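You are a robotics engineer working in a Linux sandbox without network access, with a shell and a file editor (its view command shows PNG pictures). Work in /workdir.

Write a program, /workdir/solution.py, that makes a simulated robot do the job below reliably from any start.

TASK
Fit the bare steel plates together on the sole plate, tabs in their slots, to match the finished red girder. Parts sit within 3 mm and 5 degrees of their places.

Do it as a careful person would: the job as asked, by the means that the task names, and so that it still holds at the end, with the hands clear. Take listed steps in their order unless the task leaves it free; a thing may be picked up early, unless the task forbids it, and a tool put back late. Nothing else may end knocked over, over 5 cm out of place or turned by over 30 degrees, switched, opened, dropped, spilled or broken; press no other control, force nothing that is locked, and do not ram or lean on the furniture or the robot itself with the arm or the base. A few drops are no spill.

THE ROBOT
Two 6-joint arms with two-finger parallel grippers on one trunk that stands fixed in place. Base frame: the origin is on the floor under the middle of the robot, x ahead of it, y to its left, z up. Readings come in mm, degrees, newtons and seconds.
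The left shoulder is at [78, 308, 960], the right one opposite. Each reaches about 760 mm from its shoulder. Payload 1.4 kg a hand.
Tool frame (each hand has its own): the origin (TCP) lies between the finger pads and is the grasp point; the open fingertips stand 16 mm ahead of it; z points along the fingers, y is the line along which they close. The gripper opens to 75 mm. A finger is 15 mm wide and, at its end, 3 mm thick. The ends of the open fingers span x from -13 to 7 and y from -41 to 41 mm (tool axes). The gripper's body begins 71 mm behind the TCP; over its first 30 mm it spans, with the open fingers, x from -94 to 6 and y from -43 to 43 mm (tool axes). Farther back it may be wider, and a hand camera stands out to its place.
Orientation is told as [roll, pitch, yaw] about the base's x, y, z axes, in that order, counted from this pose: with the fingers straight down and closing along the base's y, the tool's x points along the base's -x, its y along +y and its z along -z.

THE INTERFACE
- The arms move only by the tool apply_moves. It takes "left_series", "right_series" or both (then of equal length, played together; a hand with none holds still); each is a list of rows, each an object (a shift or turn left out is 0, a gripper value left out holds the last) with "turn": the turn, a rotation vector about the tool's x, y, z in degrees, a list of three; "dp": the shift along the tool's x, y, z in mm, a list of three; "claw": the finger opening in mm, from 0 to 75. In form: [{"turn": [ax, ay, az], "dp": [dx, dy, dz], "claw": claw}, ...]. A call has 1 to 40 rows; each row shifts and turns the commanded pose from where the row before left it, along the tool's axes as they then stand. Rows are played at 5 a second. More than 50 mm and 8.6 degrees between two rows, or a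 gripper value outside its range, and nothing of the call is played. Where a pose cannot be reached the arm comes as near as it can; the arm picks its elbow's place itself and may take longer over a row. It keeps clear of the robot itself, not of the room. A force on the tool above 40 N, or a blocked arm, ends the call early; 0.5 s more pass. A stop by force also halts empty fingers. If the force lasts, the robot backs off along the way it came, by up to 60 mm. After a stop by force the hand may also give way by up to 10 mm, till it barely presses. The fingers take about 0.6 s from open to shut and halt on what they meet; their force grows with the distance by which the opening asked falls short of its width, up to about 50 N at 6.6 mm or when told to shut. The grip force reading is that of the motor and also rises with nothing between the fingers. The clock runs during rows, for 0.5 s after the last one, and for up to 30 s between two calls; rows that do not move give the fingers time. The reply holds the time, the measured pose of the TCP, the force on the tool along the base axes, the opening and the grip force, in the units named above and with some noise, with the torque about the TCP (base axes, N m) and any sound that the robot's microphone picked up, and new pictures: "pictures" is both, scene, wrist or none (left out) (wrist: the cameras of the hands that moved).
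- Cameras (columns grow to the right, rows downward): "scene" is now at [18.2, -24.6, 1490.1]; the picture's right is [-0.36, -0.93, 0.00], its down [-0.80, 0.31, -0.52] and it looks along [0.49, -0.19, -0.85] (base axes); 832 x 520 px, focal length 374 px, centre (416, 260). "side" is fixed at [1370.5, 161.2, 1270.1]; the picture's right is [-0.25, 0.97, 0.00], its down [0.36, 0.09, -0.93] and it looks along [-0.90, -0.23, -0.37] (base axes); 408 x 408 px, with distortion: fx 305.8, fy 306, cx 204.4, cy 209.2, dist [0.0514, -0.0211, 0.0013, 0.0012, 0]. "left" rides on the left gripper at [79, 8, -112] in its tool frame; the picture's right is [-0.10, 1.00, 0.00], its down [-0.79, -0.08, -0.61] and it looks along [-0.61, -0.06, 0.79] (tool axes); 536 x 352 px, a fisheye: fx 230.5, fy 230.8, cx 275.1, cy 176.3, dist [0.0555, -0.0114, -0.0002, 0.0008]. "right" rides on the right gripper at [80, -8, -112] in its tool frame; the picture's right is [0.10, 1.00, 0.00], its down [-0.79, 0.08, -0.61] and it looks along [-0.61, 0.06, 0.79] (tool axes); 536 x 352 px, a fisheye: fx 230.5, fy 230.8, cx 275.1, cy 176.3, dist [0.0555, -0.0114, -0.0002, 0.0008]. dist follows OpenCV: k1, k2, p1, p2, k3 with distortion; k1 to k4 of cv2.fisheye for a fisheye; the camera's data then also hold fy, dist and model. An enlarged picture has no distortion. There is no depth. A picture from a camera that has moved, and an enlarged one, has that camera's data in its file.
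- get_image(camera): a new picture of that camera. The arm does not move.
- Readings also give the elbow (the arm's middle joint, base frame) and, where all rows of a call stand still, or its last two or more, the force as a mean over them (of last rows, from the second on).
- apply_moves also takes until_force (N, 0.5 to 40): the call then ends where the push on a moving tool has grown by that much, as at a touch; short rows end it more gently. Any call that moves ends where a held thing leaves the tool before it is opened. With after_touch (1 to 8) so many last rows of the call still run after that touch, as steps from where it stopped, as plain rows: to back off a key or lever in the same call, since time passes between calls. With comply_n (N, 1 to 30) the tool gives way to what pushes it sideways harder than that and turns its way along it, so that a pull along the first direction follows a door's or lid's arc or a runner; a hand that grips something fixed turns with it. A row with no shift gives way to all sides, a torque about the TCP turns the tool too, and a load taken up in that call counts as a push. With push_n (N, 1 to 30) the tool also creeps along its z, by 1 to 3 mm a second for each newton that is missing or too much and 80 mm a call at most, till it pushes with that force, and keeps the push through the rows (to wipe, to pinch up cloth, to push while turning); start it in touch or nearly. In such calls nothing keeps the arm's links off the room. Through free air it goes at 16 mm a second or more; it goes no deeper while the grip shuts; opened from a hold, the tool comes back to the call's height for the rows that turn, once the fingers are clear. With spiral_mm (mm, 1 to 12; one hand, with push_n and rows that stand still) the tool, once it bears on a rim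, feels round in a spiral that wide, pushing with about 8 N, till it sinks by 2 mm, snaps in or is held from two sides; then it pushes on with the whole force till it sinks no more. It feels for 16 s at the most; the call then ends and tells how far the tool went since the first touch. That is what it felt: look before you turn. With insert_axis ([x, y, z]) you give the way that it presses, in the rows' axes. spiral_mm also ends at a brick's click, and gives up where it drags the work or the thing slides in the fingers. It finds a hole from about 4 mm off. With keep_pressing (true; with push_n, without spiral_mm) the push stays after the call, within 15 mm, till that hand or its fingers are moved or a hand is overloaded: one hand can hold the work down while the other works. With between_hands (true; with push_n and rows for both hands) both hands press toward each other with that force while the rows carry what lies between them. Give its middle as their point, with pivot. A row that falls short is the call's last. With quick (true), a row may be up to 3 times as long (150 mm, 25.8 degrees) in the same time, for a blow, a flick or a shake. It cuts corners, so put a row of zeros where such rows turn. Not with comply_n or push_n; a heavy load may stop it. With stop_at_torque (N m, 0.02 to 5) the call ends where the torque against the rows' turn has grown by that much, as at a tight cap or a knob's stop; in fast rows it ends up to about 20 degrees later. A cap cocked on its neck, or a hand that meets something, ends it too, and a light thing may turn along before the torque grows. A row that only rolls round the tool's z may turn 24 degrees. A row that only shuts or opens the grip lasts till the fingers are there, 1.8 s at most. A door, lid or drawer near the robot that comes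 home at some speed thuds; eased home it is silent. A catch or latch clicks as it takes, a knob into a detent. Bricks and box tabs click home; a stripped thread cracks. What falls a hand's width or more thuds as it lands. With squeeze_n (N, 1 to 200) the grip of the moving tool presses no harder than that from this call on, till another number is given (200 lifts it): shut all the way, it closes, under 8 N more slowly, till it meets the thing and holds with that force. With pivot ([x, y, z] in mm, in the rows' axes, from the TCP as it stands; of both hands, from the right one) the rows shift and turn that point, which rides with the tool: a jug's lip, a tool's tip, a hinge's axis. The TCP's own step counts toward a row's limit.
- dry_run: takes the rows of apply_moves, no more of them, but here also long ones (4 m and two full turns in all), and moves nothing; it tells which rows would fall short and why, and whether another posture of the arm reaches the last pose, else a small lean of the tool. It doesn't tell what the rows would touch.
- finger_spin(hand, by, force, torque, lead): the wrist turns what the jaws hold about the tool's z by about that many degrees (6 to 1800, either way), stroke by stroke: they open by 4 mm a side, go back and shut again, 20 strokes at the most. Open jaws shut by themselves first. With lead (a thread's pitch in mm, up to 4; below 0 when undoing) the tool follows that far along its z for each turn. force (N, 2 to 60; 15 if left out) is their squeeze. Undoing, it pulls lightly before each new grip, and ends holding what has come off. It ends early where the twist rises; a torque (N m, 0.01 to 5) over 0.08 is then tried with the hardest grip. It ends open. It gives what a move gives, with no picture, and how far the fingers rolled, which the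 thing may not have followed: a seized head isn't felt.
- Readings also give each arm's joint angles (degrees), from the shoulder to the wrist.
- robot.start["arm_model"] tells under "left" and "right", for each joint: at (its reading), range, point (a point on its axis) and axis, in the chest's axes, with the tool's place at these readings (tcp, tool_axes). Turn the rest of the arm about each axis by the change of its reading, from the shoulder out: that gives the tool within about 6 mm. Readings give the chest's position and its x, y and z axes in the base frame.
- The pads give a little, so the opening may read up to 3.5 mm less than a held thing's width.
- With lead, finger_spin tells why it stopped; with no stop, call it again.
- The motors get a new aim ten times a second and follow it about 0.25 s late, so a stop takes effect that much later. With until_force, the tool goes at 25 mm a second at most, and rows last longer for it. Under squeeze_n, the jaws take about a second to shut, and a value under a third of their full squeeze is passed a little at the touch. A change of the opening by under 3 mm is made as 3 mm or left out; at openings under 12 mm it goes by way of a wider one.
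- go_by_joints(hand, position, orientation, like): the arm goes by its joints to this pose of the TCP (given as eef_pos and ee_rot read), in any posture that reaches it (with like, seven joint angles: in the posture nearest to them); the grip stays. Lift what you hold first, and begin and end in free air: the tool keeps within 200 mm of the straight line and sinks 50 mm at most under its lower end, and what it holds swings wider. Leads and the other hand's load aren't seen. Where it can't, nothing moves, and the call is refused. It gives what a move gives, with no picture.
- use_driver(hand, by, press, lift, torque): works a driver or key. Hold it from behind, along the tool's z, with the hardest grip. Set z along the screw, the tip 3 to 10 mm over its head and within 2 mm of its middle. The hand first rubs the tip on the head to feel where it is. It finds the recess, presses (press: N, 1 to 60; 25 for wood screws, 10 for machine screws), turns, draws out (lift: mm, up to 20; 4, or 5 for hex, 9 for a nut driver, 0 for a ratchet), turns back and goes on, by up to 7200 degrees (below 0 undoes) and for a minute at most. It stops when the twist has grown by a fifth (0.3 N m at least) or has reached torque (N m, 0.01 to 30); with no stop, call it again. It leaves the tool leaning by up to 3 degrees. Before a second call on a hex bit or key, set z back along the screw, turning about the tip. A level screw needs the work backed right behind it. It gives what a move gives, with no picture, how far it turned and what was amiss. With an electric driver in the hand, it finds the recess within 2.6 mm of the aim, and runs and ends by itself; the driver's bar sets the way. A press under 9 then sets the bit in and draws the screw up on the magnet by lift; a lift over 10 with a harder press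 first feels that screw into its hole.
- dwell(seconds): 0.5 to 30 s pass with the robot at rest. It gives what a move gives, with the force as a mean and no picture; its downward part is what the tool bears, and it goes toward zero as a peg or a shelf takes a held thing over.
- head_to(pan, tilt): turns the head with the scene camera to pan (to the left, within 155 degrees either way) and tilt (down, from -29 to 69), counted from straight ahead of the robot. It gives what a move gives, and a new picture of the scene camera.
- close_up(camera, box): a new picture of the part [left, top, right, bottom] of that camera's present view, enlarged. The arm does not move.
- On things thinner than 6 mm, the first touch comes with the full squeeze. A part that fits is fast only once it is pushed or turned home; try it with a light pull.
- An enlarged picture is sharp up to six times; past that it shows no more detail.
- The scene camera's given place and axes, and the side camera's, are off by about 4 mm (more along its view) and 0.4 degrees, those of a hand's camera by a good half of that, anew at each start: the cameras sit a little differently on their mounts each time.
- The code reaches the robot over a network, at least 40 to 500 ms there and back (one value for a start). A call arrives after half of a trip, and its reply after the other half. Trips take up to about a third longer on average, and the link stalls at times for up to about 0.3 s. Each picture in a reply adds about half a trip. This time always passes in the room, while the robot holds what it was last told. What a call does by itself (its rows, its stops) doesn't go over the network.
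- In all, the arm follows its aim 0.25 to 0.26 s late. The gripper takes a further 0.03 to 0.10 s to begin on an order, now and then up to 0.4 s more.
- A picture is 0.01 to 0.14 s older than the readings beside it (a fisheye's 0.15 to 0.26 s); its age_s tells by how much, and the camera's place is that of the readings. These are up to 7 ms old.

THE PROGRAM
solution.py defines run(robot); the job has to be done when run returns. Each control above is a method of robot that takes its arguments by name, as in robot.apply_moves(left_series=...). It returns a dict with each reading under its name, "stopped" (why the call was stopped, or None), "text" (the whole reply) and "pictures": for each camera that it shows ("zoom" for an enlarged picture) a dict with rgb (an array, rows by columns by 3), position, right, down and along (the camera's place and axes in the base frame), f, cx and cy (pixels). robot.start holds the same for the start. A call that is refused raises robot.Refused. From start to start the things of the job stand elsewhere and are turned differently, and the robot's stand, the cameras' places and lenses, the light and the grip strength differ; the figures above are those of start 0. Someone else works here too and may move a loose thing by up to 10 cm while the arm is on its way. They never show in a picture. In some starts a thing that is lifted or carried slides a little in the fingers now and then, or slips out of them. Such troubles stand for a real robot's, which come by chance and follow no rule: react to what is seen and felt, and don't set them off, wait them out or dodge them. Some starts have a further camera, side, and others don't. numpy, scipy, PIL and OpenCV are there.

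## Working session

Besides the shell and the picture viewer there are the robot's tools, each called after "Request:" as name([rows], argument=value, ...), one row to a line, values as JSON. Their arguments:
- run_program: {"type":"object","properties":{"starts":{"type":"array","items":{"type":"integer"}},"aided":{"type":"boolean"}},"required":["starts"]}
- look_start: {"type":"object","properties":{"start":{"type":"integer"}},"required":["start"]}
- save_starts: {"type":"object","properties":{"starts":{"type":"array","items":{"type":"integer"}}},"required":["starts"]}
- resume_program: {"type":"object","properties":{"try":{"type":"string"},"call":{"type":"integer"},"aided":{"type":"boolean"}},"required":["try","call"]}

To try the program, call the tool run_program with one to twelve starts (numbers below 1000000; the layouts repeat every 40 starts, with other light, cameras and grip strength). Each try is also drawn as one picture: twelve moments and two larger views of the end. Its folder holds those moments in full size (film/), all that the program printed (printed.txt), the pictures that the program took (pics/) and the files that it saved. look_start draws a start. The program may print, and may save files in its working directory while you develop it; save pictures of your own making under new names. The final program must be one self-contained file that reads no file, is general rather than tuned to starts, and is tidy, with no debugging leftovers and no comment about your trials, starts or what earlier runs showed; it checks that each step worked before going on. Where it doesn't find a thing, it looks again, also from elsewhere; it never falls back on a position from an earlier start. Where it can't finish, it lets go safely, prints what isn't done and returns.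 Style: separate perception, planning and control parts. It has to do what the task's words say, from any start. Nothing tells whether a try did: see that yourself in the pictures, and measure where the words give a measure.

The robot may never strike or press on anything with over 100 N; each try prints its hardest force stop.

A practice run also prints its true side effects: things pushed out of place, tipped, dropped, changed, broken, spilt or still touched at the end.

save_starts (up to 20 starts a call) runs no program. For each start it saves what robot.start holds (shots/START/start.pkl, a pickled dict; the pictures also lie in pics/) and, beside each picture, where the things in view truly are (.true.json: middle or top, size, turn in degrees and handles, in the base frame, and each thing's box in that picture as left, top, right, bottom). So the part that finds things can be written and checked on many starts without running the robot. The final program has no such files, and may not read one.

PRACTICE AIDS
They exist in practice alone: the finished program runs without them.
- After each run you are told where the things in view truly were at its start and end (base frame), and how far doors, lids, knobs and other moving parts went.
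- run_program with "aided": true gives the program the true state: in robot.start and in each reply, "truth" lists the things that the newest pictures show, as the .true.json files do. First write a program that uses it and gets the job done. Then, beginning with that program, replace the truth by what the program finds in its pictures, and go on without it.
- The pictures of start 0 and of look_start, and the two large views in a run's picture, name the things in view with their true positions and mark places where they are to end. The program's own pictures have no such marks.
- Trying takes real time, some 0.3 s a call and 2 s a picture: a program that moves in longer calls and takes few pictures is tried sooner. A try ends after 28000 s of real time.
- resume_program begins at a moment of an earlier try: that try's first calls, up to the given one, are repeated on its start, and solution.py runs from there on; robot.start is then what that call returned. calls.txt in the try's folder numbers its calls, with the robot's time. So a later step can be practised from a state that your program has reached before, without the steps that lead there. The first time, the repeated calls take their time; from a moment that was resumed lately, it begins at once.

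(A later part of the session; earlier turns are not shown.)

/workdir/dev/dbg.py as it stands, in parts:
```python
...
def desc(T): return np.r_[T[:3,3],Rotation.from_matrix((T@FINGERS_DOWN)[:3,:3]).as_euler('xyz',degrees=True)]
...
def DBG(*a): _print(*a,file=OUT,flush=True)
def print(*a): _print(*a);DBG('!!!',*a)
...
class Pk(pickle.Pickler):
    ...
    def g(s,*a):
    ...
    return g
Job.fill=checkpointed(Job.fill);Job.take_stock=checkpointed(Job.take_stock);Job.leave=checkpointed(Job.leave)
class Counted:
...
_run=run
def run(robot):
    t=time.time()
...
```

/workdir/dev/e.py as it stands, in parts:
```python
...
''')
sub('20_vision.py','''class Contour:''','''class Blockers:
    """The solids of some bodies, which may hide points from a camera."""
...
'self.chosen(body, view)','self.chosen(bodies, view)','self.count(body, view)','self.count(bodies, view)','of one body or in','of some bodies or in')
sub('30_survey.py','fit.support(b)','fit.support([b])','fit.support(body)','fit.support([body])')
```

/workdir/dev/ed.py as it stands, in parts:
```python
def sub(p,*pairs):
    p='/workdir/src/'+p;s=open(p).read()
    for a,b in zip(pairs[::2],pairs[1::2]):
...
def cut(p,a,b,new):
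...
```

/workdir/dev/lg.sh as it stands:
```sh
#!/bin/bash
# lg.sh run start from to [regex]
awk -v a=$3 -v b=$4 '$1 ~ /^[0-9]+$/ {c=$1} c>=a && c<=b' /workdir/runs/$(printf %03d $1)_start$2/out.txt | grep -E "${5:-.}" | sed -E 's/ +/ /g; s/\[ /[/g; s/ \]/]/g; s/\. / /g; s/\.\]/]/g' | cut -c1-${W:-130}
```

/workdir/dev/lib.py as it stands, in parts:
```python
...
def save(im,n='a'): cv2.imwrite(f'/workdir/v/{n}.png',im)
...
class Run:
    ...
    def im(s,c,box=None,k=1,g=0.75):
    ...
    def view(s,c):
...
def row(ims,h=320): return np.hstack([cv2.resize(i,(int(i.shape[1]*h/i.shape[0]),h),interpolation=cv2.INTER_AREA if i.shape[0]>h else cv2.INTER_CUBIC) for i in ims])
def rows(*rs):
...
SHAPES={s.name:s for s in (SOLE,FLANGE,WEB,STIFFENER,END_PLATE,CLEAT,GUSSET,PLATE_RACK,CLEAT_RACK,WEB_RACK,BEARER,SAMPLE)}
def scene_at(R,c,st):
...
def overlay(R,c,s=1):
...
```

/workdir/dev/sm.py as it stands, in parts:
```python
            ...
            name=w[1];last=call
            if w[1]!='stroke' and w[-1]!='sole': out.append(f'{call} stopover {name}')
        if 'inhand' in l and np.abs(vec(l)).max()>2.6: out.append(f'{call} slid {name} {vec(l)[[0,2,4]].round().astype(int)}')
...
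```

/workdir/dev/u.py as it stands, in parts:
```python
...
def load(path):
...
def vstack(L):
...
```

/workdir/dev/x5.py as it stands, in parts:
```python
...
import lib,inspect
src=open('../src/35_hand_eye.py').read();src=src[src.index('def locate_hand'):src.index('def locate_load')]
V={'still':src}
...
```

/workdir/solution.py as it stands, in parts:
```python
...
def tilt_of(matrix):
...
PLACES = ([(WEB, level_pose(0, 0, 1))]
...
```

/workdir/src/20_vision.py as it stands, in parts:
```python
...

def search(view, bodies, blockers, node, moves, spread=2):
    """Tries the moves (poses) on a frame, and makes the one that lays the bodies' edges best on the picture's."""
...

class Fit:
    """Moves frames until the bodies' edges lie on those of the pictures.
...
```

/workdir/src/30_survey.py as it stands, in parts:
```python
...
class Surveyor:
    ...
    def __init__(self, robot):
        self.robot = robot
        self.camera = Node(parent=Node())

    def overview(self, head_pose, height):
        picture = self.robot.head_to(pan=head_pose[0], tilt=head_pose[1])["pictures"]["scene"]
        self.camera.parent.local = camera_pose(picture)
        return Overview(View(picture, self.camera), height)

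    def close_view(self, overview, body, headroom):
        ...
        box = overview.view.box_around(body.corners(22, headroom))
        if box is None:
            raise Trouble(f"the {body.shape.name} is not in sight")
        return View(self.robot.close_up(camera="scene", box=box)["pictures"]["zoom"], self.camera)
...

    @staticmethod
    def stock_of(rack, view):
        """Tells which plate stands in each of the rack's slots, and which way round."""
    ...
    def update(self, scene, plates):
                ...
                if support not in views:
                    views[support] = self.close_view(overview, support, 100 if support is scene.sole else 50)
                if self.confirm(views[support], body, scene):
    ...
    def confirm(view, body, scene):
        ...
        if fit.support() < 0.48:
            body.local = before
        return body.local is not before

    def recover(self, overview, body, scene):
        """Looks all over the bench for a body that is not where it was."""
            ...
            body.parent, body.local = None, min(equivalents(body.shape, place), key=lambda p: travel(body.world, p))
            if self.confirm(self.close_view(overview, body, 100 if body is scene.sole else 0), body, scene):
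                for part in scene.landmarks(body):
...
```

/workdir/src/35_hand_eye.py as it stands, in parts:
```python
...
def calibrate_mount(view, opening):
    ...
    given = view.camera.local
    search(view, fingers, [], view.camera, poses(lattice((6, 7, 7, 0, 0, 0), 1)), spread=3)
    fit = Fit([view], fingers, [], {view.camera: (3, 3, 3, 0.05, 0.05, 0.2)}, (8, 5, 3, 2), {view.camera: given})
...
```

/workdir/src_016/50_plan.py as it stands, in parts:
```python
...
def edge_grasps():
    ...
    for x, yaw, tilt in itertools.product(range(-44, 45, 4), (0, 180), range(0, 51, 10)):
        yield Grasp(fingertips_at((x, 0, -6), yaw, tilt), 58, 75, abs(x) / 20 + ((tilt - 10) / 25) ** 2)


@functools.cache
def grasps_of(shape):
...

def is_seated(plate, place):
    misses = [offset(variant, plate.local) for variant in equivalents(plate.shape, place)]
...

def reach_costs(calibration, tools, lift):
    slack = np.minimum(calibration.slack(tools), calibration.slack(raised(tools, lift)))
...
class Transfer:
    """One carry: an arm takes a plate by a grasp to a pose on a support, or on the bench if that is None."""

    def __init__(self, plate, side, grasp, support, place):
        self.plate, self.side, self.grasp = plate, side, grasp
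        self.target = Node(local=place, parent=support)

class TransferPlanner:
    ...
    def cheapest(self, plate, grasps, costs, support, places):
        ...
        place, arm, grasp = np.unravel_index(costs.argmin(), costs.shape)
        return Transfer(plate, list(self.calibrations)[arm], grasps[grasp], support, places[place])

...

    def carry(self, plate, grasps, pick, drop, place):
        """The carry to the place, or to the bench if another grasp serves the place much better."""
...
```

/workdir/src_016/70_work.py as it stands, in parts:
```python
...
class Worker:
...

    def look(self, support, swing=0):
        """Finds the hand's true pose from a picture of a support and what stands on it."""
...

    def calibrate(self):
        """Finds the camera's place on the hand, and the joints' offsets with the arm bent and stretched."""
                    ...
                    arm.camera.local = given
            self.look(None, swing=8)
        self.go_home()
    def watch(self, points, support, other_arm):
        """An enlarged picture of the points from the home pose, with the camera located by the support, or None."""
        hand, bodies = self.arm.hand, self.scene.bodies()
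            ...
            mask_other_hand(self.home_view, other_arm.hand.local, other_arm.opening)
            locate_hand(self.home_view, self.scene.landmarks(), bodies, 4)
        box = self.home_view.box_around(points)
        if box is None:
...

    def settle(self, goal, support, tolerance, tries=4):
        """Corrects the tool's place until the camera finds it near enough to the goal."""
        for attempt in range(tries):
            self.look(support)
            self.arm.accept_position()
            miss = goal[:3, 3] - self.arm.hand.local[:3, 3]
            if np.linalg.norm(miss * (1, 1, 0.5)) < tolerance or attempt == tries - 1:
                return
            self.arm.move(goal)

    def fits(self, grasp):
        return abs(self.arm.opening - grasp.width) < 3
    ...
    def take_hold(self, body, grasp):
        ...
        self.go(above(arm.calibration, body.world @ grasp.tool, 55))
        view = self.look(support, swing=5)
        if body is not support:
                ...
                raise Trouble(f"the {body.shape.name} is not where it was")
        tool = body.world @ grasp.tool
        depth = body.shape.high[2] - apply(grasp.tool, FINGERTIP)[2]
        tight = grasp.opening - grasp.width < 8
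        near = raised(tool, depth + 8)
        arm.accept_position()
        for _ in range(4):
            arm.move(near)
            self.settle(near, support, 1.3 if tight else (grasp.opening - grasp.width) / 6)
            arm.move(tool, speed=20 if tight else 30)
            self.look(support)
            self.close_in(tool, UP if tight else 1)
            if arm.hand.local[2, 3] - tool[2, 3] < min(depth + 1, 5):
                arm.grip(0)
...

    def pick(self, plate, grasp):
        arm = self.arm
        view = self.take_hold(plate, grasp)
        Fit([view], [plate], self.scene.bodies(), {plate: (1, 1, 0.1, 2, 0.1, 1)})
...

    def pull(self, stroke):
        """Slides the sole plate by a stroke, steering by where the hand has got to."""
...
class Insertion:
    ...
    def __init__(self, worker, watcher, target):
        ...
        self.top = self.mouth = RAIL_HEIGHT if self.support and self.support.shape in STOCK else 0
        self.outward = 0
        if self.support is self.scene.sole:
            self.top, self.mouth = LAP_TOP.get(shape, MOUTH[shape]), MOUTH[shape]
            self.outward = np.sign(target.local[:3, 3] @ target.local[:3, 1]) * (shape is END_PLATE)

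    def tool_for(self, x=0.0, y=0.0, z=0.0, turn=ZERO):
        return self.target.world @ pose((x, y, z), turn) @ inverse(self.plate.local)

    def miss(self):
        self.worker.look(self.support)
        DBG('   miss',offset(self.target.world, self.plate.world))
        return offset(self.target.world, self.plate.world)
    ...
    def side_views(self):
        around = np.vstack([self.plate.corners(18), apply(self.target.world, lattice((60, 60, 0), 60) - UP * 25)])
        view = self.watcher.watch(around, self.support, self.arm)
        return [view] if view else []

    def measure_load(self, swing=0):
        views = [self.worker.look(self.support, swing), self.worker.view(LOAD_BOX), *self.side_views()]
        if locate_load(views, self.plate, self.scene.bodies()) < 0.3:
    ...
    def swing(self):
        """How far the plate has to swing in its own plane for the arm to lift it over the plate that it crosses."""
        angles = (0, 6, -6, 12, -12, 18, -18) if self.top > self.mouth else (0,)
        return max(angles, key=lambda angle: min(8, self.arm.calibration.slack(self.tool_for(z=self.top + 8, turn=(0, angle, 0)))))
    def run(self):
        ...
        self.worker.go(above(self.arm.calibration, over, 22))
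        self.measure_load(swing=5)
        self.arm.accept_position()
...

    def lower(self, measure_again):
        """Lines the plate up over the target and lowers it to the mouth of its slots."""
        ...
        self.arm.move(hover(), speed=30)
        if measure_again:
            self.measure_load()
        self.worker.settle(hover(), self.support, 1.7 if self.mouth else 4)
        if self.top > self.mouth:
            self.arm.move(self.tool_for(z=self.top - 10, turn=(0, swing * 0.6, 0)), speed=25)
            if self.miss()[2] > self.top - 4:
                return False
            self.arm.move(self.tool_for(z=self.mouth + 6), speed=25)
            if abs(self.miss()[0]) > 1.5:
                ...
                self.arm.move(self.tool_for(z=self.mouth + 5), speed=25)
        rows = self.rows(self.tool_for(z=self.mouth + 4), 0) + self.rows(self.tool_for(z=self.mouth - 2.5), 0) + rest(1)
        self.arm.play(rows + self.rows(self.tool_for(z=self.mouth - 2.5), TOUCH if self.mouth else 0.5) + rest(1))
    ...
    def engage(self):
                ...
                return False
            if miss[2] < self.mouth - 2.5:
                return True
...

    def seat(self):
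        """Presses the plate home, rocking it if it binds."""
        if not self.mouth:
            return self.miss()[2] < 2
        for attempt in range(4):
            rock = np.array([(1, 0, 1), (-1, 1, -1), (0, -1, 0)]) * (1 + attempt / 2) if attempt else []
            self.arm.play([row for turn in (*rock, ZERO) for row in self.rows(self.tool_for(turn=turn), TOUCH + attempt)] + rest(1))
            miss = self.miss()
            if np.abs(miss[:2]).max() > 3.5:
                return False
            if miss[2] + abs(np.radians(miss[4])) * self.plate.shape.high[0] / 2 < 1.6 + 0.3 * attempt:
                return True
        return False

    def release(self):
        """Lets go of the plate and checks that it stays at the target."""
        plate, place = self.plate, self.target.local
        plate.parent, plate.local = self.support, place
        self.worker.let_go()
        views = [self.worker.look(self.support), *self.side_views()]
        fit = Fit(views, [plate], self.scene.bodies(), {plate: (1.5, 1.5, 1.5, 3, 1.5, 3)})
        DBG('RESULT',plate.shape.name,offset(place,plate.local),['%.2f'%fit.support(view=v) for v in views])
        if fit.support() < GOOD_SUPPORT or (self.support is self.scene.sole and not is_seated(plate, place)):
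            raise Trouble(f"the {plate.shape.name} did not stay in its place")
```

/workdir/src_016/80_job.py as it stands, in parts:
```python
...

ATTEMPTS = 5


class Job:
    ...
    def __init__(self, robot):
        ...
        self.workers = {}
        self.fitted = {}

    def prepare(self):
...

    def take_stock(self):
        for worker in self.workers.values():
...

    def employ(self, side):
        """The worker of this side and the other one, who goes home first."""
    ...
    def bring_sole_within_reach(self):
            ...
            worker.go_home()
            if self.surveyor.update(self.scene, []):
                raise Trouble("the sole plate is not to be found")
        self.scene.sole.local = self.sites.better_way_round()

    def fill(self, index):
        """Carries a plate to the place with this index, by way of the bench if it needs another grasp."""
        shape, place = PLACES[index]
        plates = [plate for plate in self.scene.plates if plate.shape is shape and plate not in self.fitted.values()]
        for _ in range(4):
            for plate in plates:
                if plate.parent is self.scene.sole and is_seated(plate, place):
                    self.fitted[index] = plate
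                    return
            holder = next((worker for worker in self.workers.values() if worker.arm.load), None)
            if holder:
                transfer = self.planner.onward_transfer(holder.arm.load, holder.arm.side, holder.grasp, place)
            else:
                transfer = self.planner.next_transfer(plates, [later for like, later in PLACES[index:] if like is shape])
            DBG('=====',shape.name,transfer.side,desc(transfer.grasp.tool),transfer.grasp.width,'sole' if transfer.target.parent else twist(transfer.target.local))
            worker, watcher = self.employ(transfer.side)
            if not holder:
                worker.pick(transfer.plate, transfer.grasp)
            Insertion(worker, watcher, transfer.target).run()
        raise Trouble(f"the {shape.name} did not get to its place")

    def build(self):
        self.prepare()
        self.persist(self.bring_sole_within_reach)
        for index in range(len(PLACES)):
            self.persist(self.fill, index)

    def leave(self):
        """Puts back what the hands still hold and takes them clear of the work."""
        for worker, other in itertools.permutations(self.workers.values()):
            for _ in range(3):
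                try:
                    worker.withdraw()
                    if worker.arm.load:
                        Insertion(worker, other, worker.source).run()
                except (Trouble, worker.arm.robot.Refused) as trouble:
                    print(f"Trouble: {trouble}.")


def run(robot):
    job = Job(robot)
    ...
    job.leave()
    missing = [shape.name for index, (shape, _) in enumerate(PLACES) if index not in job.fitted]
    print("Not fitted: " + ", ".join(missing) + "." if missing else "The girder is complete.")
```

```bash
cd /workdir/dev; cat > x4.py <<'E'
from lib import *
R=Run(16,44)
for c in sorted(R.f):
    if c<230 or 'bodies' not in R.L[c]: continue
    v=R.view(c);B=[Node(SHAPES[n],w) for n,w in R.L[c]['bodies']];o=[]
    if v.fisheye is not None: continue
    for b in B:
        if b.shape is END_PLATE and np.linalg.norm(b.world[:3,3]-B[0].world[:3,3])<120:
            l=b.local;search(v,[b],B,b,poses(lattice((0,0,0,7,0,0),.5)),1);F=Fit([v],[b],B,{b:(.3,.3,.1,3,.1,.5)},(3,2))
            o.append('%.1f (%.2f %d)'%(offset(l,b.local)[3],F.support(),F.count()))
    print(c,*o,end=' | ')
E
python3 x4.py; grep -n "=====" ../runs/016_start44/out.txt | cut -c1-120
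```

```text
231 -0.0 (0.49 339) | 244 0.0 (0.00 0) | 245 0.0 (0.00 0) | 260 0.0 (0.00 0) 0.0 (0.71 257) | 274 0.0 (0.00 0) 0.0 (0.56 290) | 276 -0.1 (0.66 14) -0.0 (0.63 309) | 287 0.1 (0.65 9) -3.6 (0.64 309) | 302 0.0 (0.00 0) -0.9 (0.55 244) | 303 -0.0 (0.73 46) -3.6 (0.69 250) | 322 -0.1 (0.72 31) -3.9 (0.67 295) | 335 -0.3 (0.54 348) 0.0 (0.00 0) | 336 -0.1 (0.66 259) 0.0 (0.00 0) | 347 -0.4 (0.66 201) 0.0 (0.00 0) | 360 0.1 (0.67 172) 0.0 (0.00 0) | 361 -0.1 (0.57 166) 0.0 (0.00 0) | 376 -0.2 (0.52 199) 0.0 (0.00 0) | 19:===== stroke right (-123.75, -28, 0) 8 [-123.8  -22.6   17.9    0.   -36.   -90. ] [527.1 -30.7 742.4  -0.   -0.   87
56:===== web right [-30.    6.   73.9   0.  -30.  -90. ] 53 sole
96:===== stiffener left [-31.    0.   53.3   0.  -30.    0. ] 6.0 sole
136:===== stiffener left [-29.3   0.   49.7   0.  -50.    0. ] 6.0 sole
174:===== stiffener left [-31.    0.   53.3   0.  -30.    0. ] 6.0 sole
213:===== flange plate right [-24.    0.    7.9   0.  -30.    0. ] 58 sole
247:===== end plate left [-51.3   0.   77.3   0.  -50.    0. ] 6.0 sole
288:===== end plate left [-49.    0.   80.9   0.  -30.    0. ] 6.0 sole
325:===== cleat right [-17.3   0.   45.7   0.  -40.    0. ] 6.0 sole
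359:===== gusset right [ -5.3   0.   36.3   0.  -50.    0. ] 6.0 sole
403:===== cleat right [-18.5   0.   48.4   0.  -20.    0. ] 6.0 sole
435:===== gusset right [33.  0. 38.  0.  0.  0.] 6.0 sole
```

```bash
cd /workdir/dev; W=150 bash lg.sh 16 44 272 288; cat > x4.py <<'E'
from lib import *
R=Run(16,44)
save(rows(row([R.im(c) for c in (276,287,303)],400),row([R.im(c) for c in sorted(R.f) if 276<c<287],300)))
E
python3 x4.py
```

```text
272 r [511 43.8 895.9 -0.1 -39.7 -1.4] err [-1.2 0 -0.8 0 0.3 0] F [-0.3, -0.6, -0.5] w 5.9 
273 look jump [-0.4 -0.8 -1.3 -0 0.3 0.3] 0.63 667
275 look jump [-2.9 2.1 0.7 -0.3 -0.2 0.5] 0.71 633
276 watch [119, 162, 178, 225] [0.9 -0.6 1.2 -0 -0.1 -0.1] 0.62 995
 inhand [-0.9 -0.5 0.1 -0.3 0.1 -0.5] [[0.73, 0.58, 0.66]]
277 r [512.2 43.2 872.8 0 -40.1 -1] err [-0.8 -0.6 -0.8 -0.3 -0 0.3] F [-0.4, -1.1, -1.6] w 5.9 
278 look jump [0.2 0.5 -0.2 -0 0.1 -0.2] 0.62 734
279 r [512.1 43.5 862.1 -0.2 -39.4 -0.8] err [-0.9 -0.3 -3.1 -0.5 0.6 0.4] F [0.7, -0.9, -0.9] w 5.9 
280 look jump [0.3 0.6 0.6 0.1 -0.1 0.1] 0.54 766
 miss [-1.1 0 0.3 -0.3 0.5 0.2]
281 r [513.7 44 862.4 0.3 -39.9 -1.1] err [0.6 0.2 0.3 0 0.1 0.1] F [1.3, 1.2, 2.3] w 5.9 
282 look jump [-0.6 0.1 -0.3 -0.2 -0.1 0] 0.56 763
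 miss [0 0.2 -0.1 -0.1 -0 -0]
283 r [512.8 44.4 862.6 0.2 -40.1 -1.1] err [-0.3 0.3 0.5 0 -0.1 -0] F [1.8, 0.9, -0.4] w 5.9 
284 r [512.6 44.5 862.4 0.2 -40.1 -1.1] err [-0.5 0.4 0.3 0 -0.1 -0] F [0.2, 0.5, -0.2] w 27.8 
285 r [510.2 44.5 898.2 -0.3 -40 -0.7] err [-2.4 0 -2.2 -0.5 0.1 0.4] F [0.5, -0.1, -0.4] w 27.8 
286 look jump [0.5 -0.7 -0 0.2 0.3 -0.1] 0.55 697
287 watch [119, 162, 178, 214] [-0.7 0.1 1.7 0.1 -0 0] 0.49 1314
RESULT cleat [-0.2 -0.1 -0.1 -0.1 0.3 -0.2] ['0.54', '0.61']
ck 287 fill 8
===== gusset right [-5.3 0 36.3 0 -50 0] 6.0 sole
288 r [511.4 43.7 899 -0.1 -39.7 -0.9] err [-1.7 -0.1 -1.4 -0.4 0.1 0.3] F [0.1, 0.6, -0.5] w 17.8 
```

View /workdir/v/a.png

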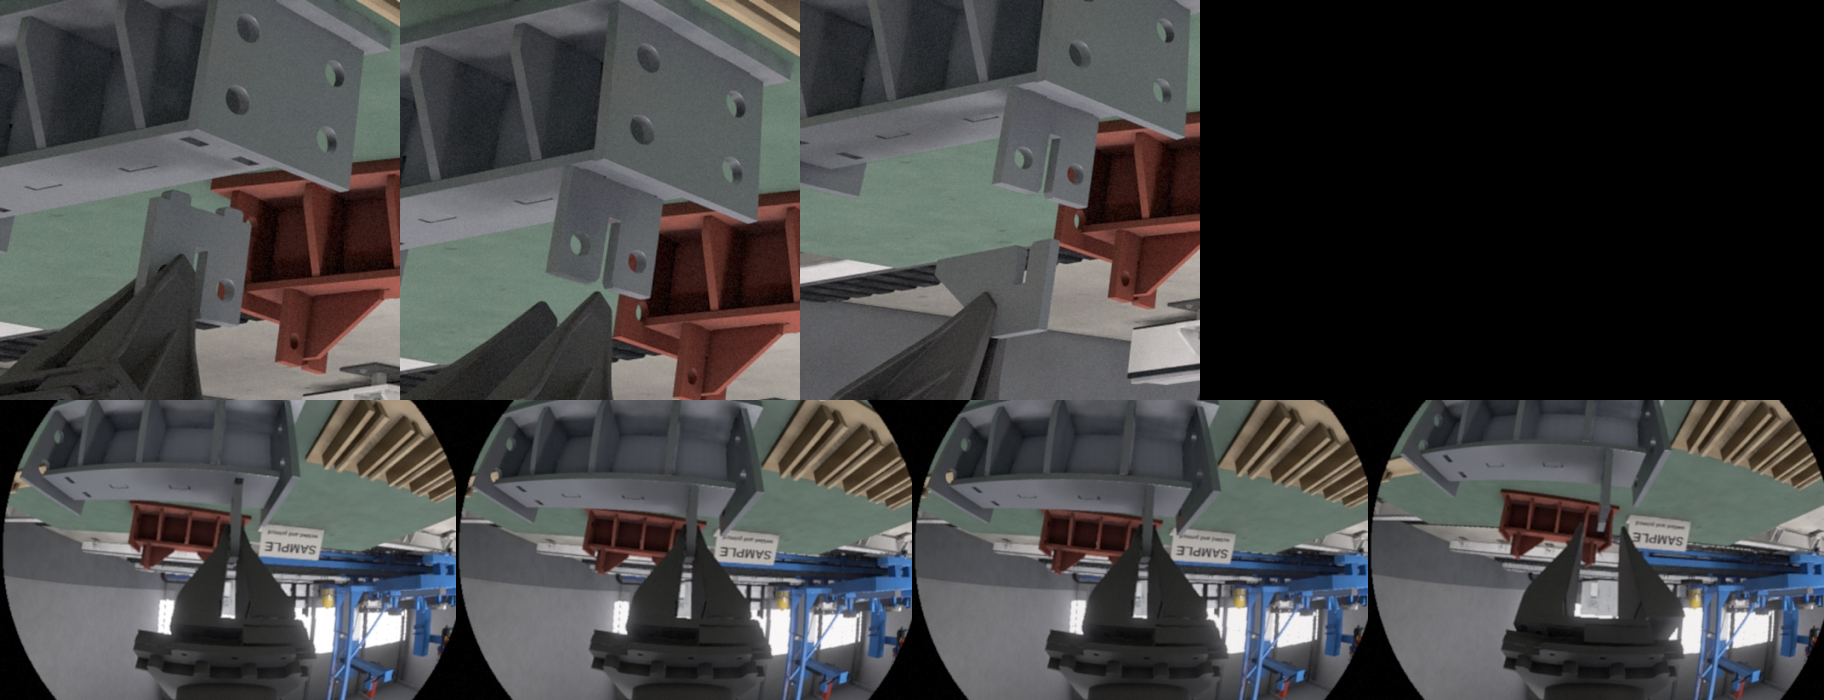

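```bash
cd /workdir/dev; cat > x4.py <<'E'
from lib import *
R=Run(16,44)
for c in (259,260,273,276,278,280,282,286,287,303,322):
    v=R.view(c);B=[Node(SHAPES[n],w) for n,w in R.L[c]['bodies']];o=[]
    for b in B:
        p=(inverse(B[0].world)@b.world)
        if b.shape is END_PLATE and abs(p[0,3]-114)<5:
            l=b.local;search(v,[b],B,b,poses(lattice((0,0,0,7,0,0),.5)),1);F=Fit([v],[b],B,{b:(.5,.5,.3,3,.1,.5)},(3,2))
            o.append('%s (%.2f %d)'%(twist(inverse(B[0].world)@b.world@level_pose(0,0,0,-yaw_of(p))),F.support(),F.count()))
        if b.shape is FLANGE:
            F=Fit([v],[b],B,{b:(1,1,.3,1,1,1)},(3,2));o.append((inverse(B[0].world)@b.world)[:3,3])
    print(c,*o)
E
python3 x4.py; tail -5 ../runs/016_start44/printed.txt | cut -c1-1500
```

```text
259 [114.26  -0.14   0.81   0.13   0.14  -0.09] (0.43 72) [ 0.35 -0.09 73.88]
260 [114.56  -0.26   0.76   0.14   0.08   0.  ] (0.71 257) [ 0.21 -0.24 73.88]
273 [114.48  -0.18   0.78   0.14  -0.07  -0.26] (0.65 113) [ 0.31 -0.04 73.93]
276 [114.32  -0.18   0.82   0.03   0.11  -0.25] (0.63 307) [ 0.22 -0.34 73.86]
278 [114.45  -0.29   0.78   0.15  -0.06  -0.31] (0.66 129) [ 0.26 -0.17 73.89]
280 [114.1   -0.75   0.98   0.18   3.66  -0.23] (0.65 149) [ 0.31  0.56 74.05]
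282 [114.09  -0.44   0.83   0.15   3.7   -0.26] (0.65 149) [ 0.32  0.03 73.96]
286 [114.23  -0.48   0.91   0.15   3.73  -0.31] (0.66 131) [ 0.43  0.09 74.03]
287 [113.93   0.05   0.95   0.12   3.79  -0.46] (0.64 312) [ 0.13 -0.34 73.86]
303 [114.14   0.08   0.87   0.12   3.7   -0.35] (0.69 250) [ 0.17 -0.28 73.85]
322 [114.1   -0.02   0.88   0.2    4.    -0.29] (0.67 295) [ 0.15 -0.37 73.87]
The girder is complete.
```

```bash
cd /workdir/dev; cat > x4.py <<'E'
from lib import *
for st in (41,42,43,44,45,46,47,49):
    R=Run(16,st);c=max(k for k in R.L if 'bodies' in R.L[k]);sc,cal=scene_at(R,c,st)
    for k in cal.values(): k.state=np.r_[k.state,np.zeros(6)]
    P=TransferPlanner(sc,cal);o=[]
    for p in sc.plates:
        if p.shape in(END_PLATE,GUSSET):
            G=grasps_of(p.shape)
            o.append(p.shape.name[0]+'/'.join('%.0f'%(P.costs(p,[Grasp(g.tool,6,op) for g in G],p.world,28)+[g.cost for g in G]).min() for op in (28,22,17)))
    print(st,*o)
E
python3 x4.py
```

```text
41 e3/3/3 e3/3/3 g1/1/1 g1/1/1
42 e3/3/3 e3/3/3 g1002/1002/1002 g5/5/5
43 e3/3/3 e3/3/3 g1002/1002/1002 g5/5/5
44 e3/3/3 e3/3/3 g2/2/2 g5/5/5
45 e3/3/3 e3/3/3 g1003/1003/1003 g5/5/5
46 e3/3/3 e3/3/3 g1/1/1 g1/1/1
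47 e3/3/3 e3/3/3 g1/1/1 g2/2/2
49 e3/3/3 e3/3/3 g5/5/5 g5/5/5
```

```bash
cd /workdir/dev; W=150 bash lg.sh 16 49 297 330 'inhand|miss|grasp|watch|RES'; cat > x4.py <<'E'
from lib import *
R=Run(16,49);print([c for c in R.f if 300<c<325])
save(rows(row([overlay(R,c,2) for c in R.f if 302<c<307 and c!=305],500)))
E
python3 x4.py
```

```text
 grasp dev [0.7 0 -0.8 0.4 -0.1 0.4]
306 watch [328, 120, 388, 203] [0 -0.4 1.1 -0.1 -0 0] 0.62 482
 inhand [-7.2 0.4 0.7 -0.4 -1.5 0.1] [[0.63, 0.5, 0.19], [0.62, 0.56, 0.58]]
 miss [-1.6 -1.4 8.4 -0.1 0.4 -0.2]
 miss [-0.2 0.2 6.7 -0 0.8 0.2]
 miss [0.2 0.2 5.8 0 0.1 0.4]
 miss [0.1 -0.2 5.5 -0.2 -0.2 -0.1]
 miss [0.7 0.3 0.6 -0.3 -0.8 0.1]
325 watch [328, 120, 389, 192] [-0.5 0.4 0.4 -0 0 -0] 0.52 738
RESULT end plate [-0.1 0.7 -0.3 0.1 0.2 0.5] ['0.69', '0.57']
[301, 304, 305, 306, 308, 310, 312, 314, 316, 318, 320, 324]
```

View /workdir/v/a.png

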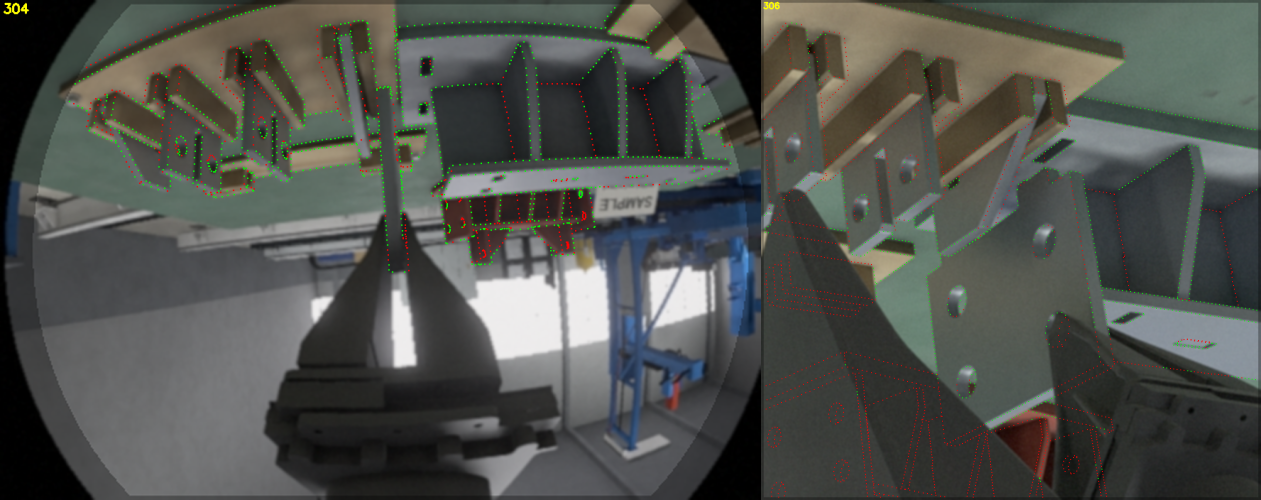

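```bash
cd /workdir/dev; cat > x2.py <<'E'
from ed import *
import re
# multi-view search
cut('20_vision.py','def search(view,','class Fit:','''def search(views, bodies, blockers, node, moves, spread=2):
    """Tries the moves (poses) on a frame, and makes the one that lays the bodies' edges best on the pictures'."""
    scores = np.zeros(len(moves))
    for view in views:
        contours = contours_of([view], bodies, blockers, spacing=6)
        if not contours:
            continue
        points = np.vstack([apply(inverse(node.world) @ contour.body.world, contour.points) for contour in contours])
        bins = direction_bins(np.vstack([contour.normals for contour in contours]))
        stride = len(points) // 400 + 1
        points, bins = points[::stride].astype(np.float32), bins[::stride]
        seen_moves = np.linalg.inv(moves) if view.camera.rides_on(node) else moves
        into = (inverse(view.camera.world) @ node.world @ seen_moves).astype(np.float32)
        maps = edge_maps(view.image, spread)
        maps[:, view.usable == 0] = maps.mean()
        for batch in np.array_split(np.arange(len(moves)), len(moves) // 500 + 1):
            pixels = view.pixels(points @ np.swapaxes(into[batch, :3, :3], 1, 2) + into[batch, None, :3, 3])
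            cells = np.clip(np.round(pixels), 0, view.size - 1).astype(int)
            scores[batch] += stride * maps[bins, cells[..., 1], cells[..., 0]].sum(1)
    if scores.any():
        node.local = node.local @ moves[scores.argmax()]


''')
for f in ('30_survey.py','35_hand_eye.py','70_work.py'):
    p='/workdir/src/'+f;s=open(p).read();open(p,'w').write(s.replace('search(view,','search([view],'))
p='/workdir/src/20_vision.py';s=open(p).read().rstrip('\n')
open(p,'w').write(s+'''


def refit(views, plate, bodies, shift, turn):
    """Fits a plate anew, searching by so many millimetres and degrees if that fits clearly better.

    Gives the support, or None if too little of the plate shows.
    """
    def fitted():
        fit = Fit(views, [plate], bodies, {plate: (1, 1, 0.7, 2, 1, 2)}, (4, 3, 2))
        return fit.support(), plate.local

    if Fit(views, [plate], bodies, {}, (2,)).count() < 60:
        return None
    trials = [fitted()]
    turns = poses(lattice((0, 0, 0, turn, turn / 2, turn), turn / 8))
    shifts = poses(lattice((shift, shift, shift, 0, 0, 0), shift / 6))
    for order in ((turns, shifts), (shifts, turns)):
        plate.local = trials[0][1]
        for moves in order:
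            search(views, [plate], bodies, plate, moves)
        trials.append(fitted())
    support, plate.local = max(trials, key=lambda trial: trial[0] + 0.07 * (trial is trials[0]))
    DBG('   refit',plate.shape.name,offset(trials[0][1],plate.local),*['%.2f'%t[0] for t in trials])
    return support


''')
cut('70_work.py','    def look(self','    def calibrate(','''    def look(self, support):
        """Finds the hand's true pose from a picture, above all against a support and what stands on it."""
        arm, view = self.arm, self.view()
        self.check_grip()
        arm.hand.local, doubt = arm.calibration.predict(arm.joints)
        if not locate_hand(view, self.scene.bodies(), 2 * doubt, support):
            name = support.shape.name if support else "bench"
            raise Trouble(f"the {arm.side} hand's camera does not show the {name} where it was")
        arm.calibration.learn(arm.hand.local)
        return view

''')
sub('70_work.py','self.look(None, swing=8)','self.look(None)','self.look(support, swing=5)','self.look(support)',
'''            locate_hand(self.home_view, self.scene.landmarks(), bodies, 4)
''','''            locate_hand(self.home_view, bodies, (4, 4, 4, 2, 2, 2))
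''',
'def measure_load(self, swing=0):','def measure_load(self):','self.worker.look(self.support, swing)','self.worker.look(self.support)',
'self.measure_load(swing=5)','self.measure_load()')
cut('70_work.py','    def settle(','    def fits(','''    def settle(self, goal, support, tolerance, tries=4):
        """Corrects the tool's place until the camera finds it near enough to the pose that goal gives."""
        for attempt in range(tries):
            self.look(support)
            self.arm.accept_position()
            miss = (goal() - self.arm.hand.local)[:3, 3]
            if np.linalg.norm(miss * (1, 1, 0.5)) < tolerance or attempt == tries - 1:
                return
            self.arm.move(goal())

''')
sub('70_work.py','''        tool = body.world @ grasp.tool
        depth''','''        tool = Node(local=grasp.tool, parent=body)
        depth''','''        near = raised(tool, depth + 8)
''','',
'''            arm.move(near)
            self.settle(near, support, 1.3 if tight else (grasp.opening - grasp.width) / 6)
            arm.move(tool, speed=20 if tight else 30)
            self.look(support)
            self.close_in(tool, UP if tight else 1)
            if arm.hand.local[2, 3] - tool[2, 3] < min(depth + 1, 5):''','''            arm.move(raised(tool.world, depth + 8))
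            self.settle(lambda: raised(tool.world, depth + 8), support, max(1.3, (grasp.opening - grasp.width) / 6))
            arm.move(tool.world, speed=20 if tight else 30)
            self.look(support)
            self.close_in(tool.world, UP if tight else 1)
            if (arm.hand.local - tool.world)[2, 3] < min(depth + 1, 5):''',
'''    def pick(self, plate, grasp):
        arm = self.arm
''','''    def grab(self, plate, grasp):
        """Takes hold of a plate and notes how it sits in the fingers."""
        arm = self.arm
''','''        arm.accept_position()
        arm.move(arm.hand.local, raised(arm.hand.local, RACK_LIFT), speed=25)
''','''        arm.accept_position()

    def lift(self):
        self.arm.move(self.arm.hand.local, raised(self.arm.hand.local, RACK_LIFT), speed=25)
''',
'self.worker.settle(hover(), ','self.worker.settle(hover, ')
sub('70_work.py','''    def pull(self, stroke):''','''    def set_down(self, place):
        """Stands the plate in the hand on the bench without looking, when it cannot be used."""
        plate = self.arm.load
        tool = place @ inverse(plate.local)
        self.go(above(self.arm.calibration, tool, 30))
        self.arm.move(raised(tool, -5), speed=25)
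        plate.parent, plate.local = None, place
        self.let_go()

    def pull(self, stroke):''')
cut('70_work.py','''        rows = self.rows(self.tool_for(z=self.mouth + 4), 0) +''','''            if miss[2] < self.mouth - 2.5:''','''        entered = self.tool_for(z=self.mouth - (7 if self.crosses else 2.5))
        rows = self.rows(self.tool_for(z=self.mouth + 4), 0) + self.rows(entered, 0) + rest(1)
        self.arm.play(rows + self.rows(entered, TOUCH if self.mouth and not self.crosses else 0.5) + rest(1))
        return True

    def engage(self):
        """Nudges the plate toward its slots, pressing lightly, until it drops in."""
        if not self.mouth:
            return True
        for nudge in range(5):
            miss = self.miss()
            if abs(miss[0]) > (7 if self.crosses else 4) or abs(miss[1]) > 5:
                return False
''')
sub('70_work.py','if self.top > self.mouth','if self.crosses','''(shape is END_PLATE)
''','''(shape is END_PLATE)
        self.crosses = self.top > self.mouth
''')
cut('70_work.py','    def seat(self):',None,'''    def seat(self):
        """Presses the plate home, rocking it if it binds, and checks from both sides that it is there."""
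        def is_home(leeway):
            miss = offset(self.target.world, self.plate.world)
            gap = miss[2] + abs(np.radians(miss[4])) * self.plate.shape.high[0] / 2
            return np.abs(miss[:2]).max() < 2.5 + leeway and gap < 1.6 + leeway

        if not self.mouth:
            return self.miss()[2] < 2
        rows = self.rows(self.tool_for(), 0.5) if self.crosses else []
        for attempt in range(4):
            rock = np.array([(1, 0, 1), (-1, 1, -1), (0, -1, 0)]) * (1 + attempt / 2) if attempt else []
            for turn in (*rock, ZERO):
                rows += self.rows(self.tool_for(turn=turn), TOUCH + attempt)
            self.arm.play(rows + rest(1))
            if np.abs(self.miss()[:2]).max() > 5:
                return False
            if is_home(0.3 * attempt):
                self.measure_load()
                if is_home(0.3 * attempt):
                    return True
            rows = []
        return False

    def release(self):
        """Lets go of the plate, and checks that it stays at the target and how its neighbours stand."""
        plate, place = self.plate, self.target.local
        plate.parent, plate.local = self.support, place
        self.worker.let_go()
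        views = [self.worker.look(self.support), *self.side_views()]
        support = refit(views, plate, self.scene.bodies(), 4, 10)
        DBG('RESULT',plate.shape.name,offset(place,plate.local))
        on_sole = self.support is self.scene.sole
        if (support is not None and support < GOOD_SUPPORT) or (on_sole and not is_seated(plate, place)):
            raise Trouble(f"the {plate.shape.name} did not stay in its place")

''')
sub('70_work.py','''    def miss(self):
        self.worker.look(self.support)
''','''    def miss(self):
        self.view = self.worker.look(self.support)
''','''        views = [self.worker.look(self.support), self.worker.view(LOAD_BOX)''','''        """Finds how the plate sits in the fingers, from the hand's last look and two enlarged pictures."""
        views = [self.view, self.worker.view(LOAD_BOX)''','''        self.measure_load()
        self.arm.accept_position()''','''        self.miss()
        self.measure_load()
        self.arm.accept_position()''','''        if measure_again:
''','''        if measure_again:
            self.miss()
''','''        self.outward = 0
''','''        self.outward, self.view = 0, None
''', 'and checks that it stays at the target and how its neighbours stand.','and checks that it stays at the target.')
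E
python3 x2.py; grep -n "DBG('   miss'" ../src/70_work.py
```

```text
245:        DBG('   miss',offset(self.target.world, self.plate.world))
```

```bash
cd /workdir/dev; cat > x2.py <<'E'
from ed import *
sub('30_survey.py','''        self.camera = Node(parent=Node())
''','''        self.camera, self.sole_view = Node(), None
''','''        self.camera.parent.local = camera_pose(picture)
''','''        self.camera = Node(local=self.camera.local, parent=Node(local=camera_pose(picture)))
''','''    @staticmethod
    def confirm(view, body, scene):''','''    def confirm(self, view, body, scene):''','''            body.local = before
        return body.local is not before''','''            body.local = before
        elif body is scene.sole:
            self.sole_view = view
        return body.local is not before''','100 if support is scene.sole','120 if support is scene.sole','100 if body is scene.sole','120 if body is scene.sole')
cut('50_plan.py','def is_seated(','def reach_costs','''def nearest_equivalent(plate, place):
    return min(equivalents(plate.shape, place), key=lambda variant: travel(variant, plate.local))


def is_seated(plate, place):
    """Whether a plate's foot is down in the slots of a place, however it leans."""
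    miss = np.abs(offset(nearest_equivalent(plate, place), plate.local))
    return max(miss[:2]) < 4 and miss[2] < 2.5 and max(miss[3:]) < 12


def is_true(plate, place):
    """Whether a plate's middle and turn are well within the tolerance of a place."""
    error = inverse(nearest_equivalent(plate, place)) @ plate.local
    shift = apply(error, plate.shape.middle) - plate.shape.middle
    return np.linalg.norm(shift) < 2.2 and np.linalg.norm(twist(error)[3:]) < 3.2


''')
sub('50_plan.py','''    def carry(self, plate,''','''    def adjustment(self, plate, place):
        """The best way to straighten a plate in its place, or None if no hand gets at it."""
        grasps = grasps_of(plate.shape)
        costs = self.costs(plate, grasps, raised(plate.world, 2), 10) + [grasp.cost for grasp in grasps]
        if costs.min() >= IMPOSSIBLE:
            return None
        return self.cheapest(plate, grasps, costs[None], self.scene.sole, [nearest_equivalent(plate, place)])

    def parking_spot(self, plate, side, grasp):
        """A pose on the bench where the hand that holds a plate can leave it."""
        spots = self.free_spots(plate)
        tools = spots @ inverse(plate.local)
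        costs = reach_costs(self.calibrations[side], tools, RACK_LIFT)
        best = np.argsort(costs + np.linalg.norm(spots[:, :3, 3] - plate.world[:3, 3], axis=1) / 100)[:100]
        return spots[best[clearance(tools[best], hand_spheres(grasp.opening), self.scene.bodies(plate)).argmax()]]

    def carry(self, plate,''',
'''        yield Grasp(fingertips_at((x, 0, -6), yaw, tilt), 58, 75, abs(x) / 20 + ((tilt - 10) / 25) ** 2)
''','''        yield Grasp(fingertips_at((x, 0, -6), yaw, tilt), 58, 75, abs(x) / 20 + ((tilt - 10) / 25) ** 2)
    for yaw, tilt in itertools.product((0, 180), (0, 20, 38)):
        yield Grasp(fingertips_at((0, 0, tilt / 9), yaw, tilt), 58, 75, 6)
''')
cut('80_job.py','    def take_stock(','    def employ(','''    def plate_at(self, index):
        shape, place = PLACES[index]
        plates = self.scene.landmarks(self.scene.sole) if self.scene else []
        return next((plate for plate in plates if plate.shape is shape and is_seated(plate, place)), None)

    def is_done(self, index):
        plate = self.plate_at(index)
        return plate is not None and is_true(plate, PLACES[index][1])

    def find_again(self, plates):
        for body in self.surveyor.update(self.scene, plates):
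            raise Trouble(f"the {body.shape.name} is not to be found")

    def inspect(self, loose_plates=()):
        """Measures how the plates sit on the sole plate, with the head's camera and both hands' from their homes."""
        scene, sole = self.scene, self.scene.sole
        for worker in self.workers.values():
            worker.go_home()
        self.find_again(loose_plates)
        views = [self.surveyor.sole_view]
        for worker, other in itertools.permutations(self.workers.values()):
            views += worker.watch(sole.corners(10, 120), sole, other.arm) if scene.landmarks(sole)[1:] else []
        lost = []
        for plate in scene.landmarks(sole)[1:]:
            support = refit(views, plate, scene.bodies(), 12, 10)
            DBG('   sits',plate.shape.name,twist(plate.local)[:3],'%.1f %.1f'%(tilt_of(plate.local),yaw_of(plate.local)))
            if support is not None and support < 0.25:
                lost.append(plate)
        if lost:
            self.find_again(lost)

    def take_stock(self):
        for worker in self.workers.values():
            worker.withdraw()
        busy = [arm.load for arm in self.arms.values()] + self.scene.landmarks(self.scene.sole)
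        self.inspect([plate for plate in self.scene.plates if plate not in busy])

''')
sub('80_job.py','''        self.fitted = {}
''','','''            if self.surveyor.update(self.scene, []):
                raise Trouble("the sole plate is not to be found")
''','''            self.find_again([])
''','''ATTEMPTS = 5
''','''ATTEMPTS = 5
INSPECTIONS = (4, len(PLACES))  # with so many plates in: before the flange covers them, and at the end
''','''[shape.name for index, (shape, _) in enumerate(PLACES) if index not in job.fitted]''','''[shape.name for index, (shape, _) in enumerate(PLACES) if not job.is_done(index)]''',
'"Not fitted: "','"Not properly fitted: "')
cut('80_job.py','    def fill(','def run(','''    def fill(self, index):
        """Carries a plate to the place with this index, by way of the bench if it needs another grasp."""
        shape, place = PLACES[index]
        for _ in range(5):
            fitted = [self.plate_at(other) for other in range(len(PLACES))]
            if fitted[index]:
                return
            holder = next((worker for worker in self.workers.values() if worker.arm.load), None)
            if holder is None:
                plates = [plate for plate in self.scene.plates if plate.shape is shape and plate not in fitted]
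                places = [later for (like, later), plate in zip(PLACES, fitted) if like is shape and not plate]
                transfer = self.planner.next_transfer(plates, places)
            elif holder.arm.load.shape is shape:
                transfer = self.planner.onward_transfer(holder.arm.load, holder.arm.side, holder.grasp, place)
            else:
                transfer = Transfer(holder.arm.load, holder.arm.side, holder.grasp, holder.source)
            DBG('=====',shape.name,transfer.side,desc(transfer.grasp.tool),transfer.grasp.width,'sole' if transfer.target.parent else twist(transfer.target.local))
            worker, watcher = self.employ(transfer.side)
            if holder is None:
                worker.grab(transfer.plate, transfer.grasp)
                worker.lift()
            Insertion(worker, watcher, transfer.target).run()
        raise Trouble(f"the {shape.name} did not get to its place")

    def straighten(self, index):
        """Sets the plate in a place true; gives whether a hand could get at it."""
        transfer = self.planner.adjustment(self.plate_at(index), PLACES[index][1])
        if transfer:
            DBG('===== straighten',transfer.plate.shape.name,transfer.side,desc(transfer.grasp.tool),'sole')
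            worker, watcher = self.employ(transfer.side)
            worker.grab(transfer.plate, transfer.grasp)
            Insertion(worker, watcher, transfer.target).adjust()
        return transfer is not None

    def complete(self, count):
        """Sees to it that the first so many places are filled and their plates sit true."""
        for _ in range(3):
            for index in range(count):
                self.fill(index)
            if count not in INSPECTIONS and self.is_done(count - 1):
                return
            self.inspect()
            faults = [index for index in range(count) if not self.is_done(index)]
            if not [index for index in faults if not self.plate_at(index) or self.straighten(index)]:
                return

    def build(self):
        self.prepare()
        self.persist(self.bring_sole_within_reach)
        for count in range(1, len(PLACES) + 1):
            self.persist(self.complete, count)

    def leave(self):
        """Puts back what the hands still hold, or else on the bench, and takes them clear of the work."""
        for worker, other in itertools.permutations(self.workers.values()):
            arm = worker.arm
            for attempt in range(4):
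                try:
                    worker.withdraw()
                    if arm.load and attempt == 0:
                        Insertion(worker, other, worker.source).run()
                    elif arm.load:
                        worker.set_down(self.planner.parking_spot(arm.load, arm.side, worker.grasp))
                except (Trouble, arm.robot.Refused) as trouble:
                    print(f"Trouble: {trouble}.")


''')
sub('50_plan.py','''a grasp to a pose on a support, or on the bench if that is None."""

    def __init__(self, plate, side, grasp, support, place):
        self.plate, self.side, self.grasp = plate, side, grasp
        self.target = Node(local=place, parent=support)''','''a grasp to a target, which is a frame on a support or on the bench."""

    def __init__(self, plate, side, grasp, target):
        self.plate, self.side, self.grasp, self.target = plate, side, grasp, target''',
'grasps[grasp], support, places[place])','grasps[grasp], Node(None, places[place], support))')
sub('70_work.py','''with the camera located by the support, or None."""''','''located by the support; a list of one or none."""''',
'''        if box is None:
            return None''','''        if box is None:
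            return []''','''            return view
        hand.local = before
        return None''','''            return [view]
        hand.local = before
        return []''','''        view = self.watcher.watch(around, self.support, self.arm)
        return [view] if view else []''','''        return self.watcher.watch(around, self.support, self.arm)''',
'''    def lower(self, measure_again):''','''    def adjust(self):
        """Sets a plate true that is in its slots already."""
        self.miss()
        self.measure_load()
        self.arm.accept_position()
        self.seat()
        self.release()

    def lower(self, measure_again):''')
E
python3 x2.py; sed -i 's/Job.fill=checkpointed(Job.fill)/Job.complete=checkpointed(Job.complete)/' dbg.py; sed -i "s/if w\[1\]!='stroke' and/if w[1]=='straighten': out.append(f'{call} STRAIGHTEN {w[2]}')\n            if w[1]!='stroke' and/" sm.py; bash mk.sh; python3 -m pyflakes ../solution.py 2>&1 | head
```

```text
2247 solution.py
python3.13: No module named pyflakes
```

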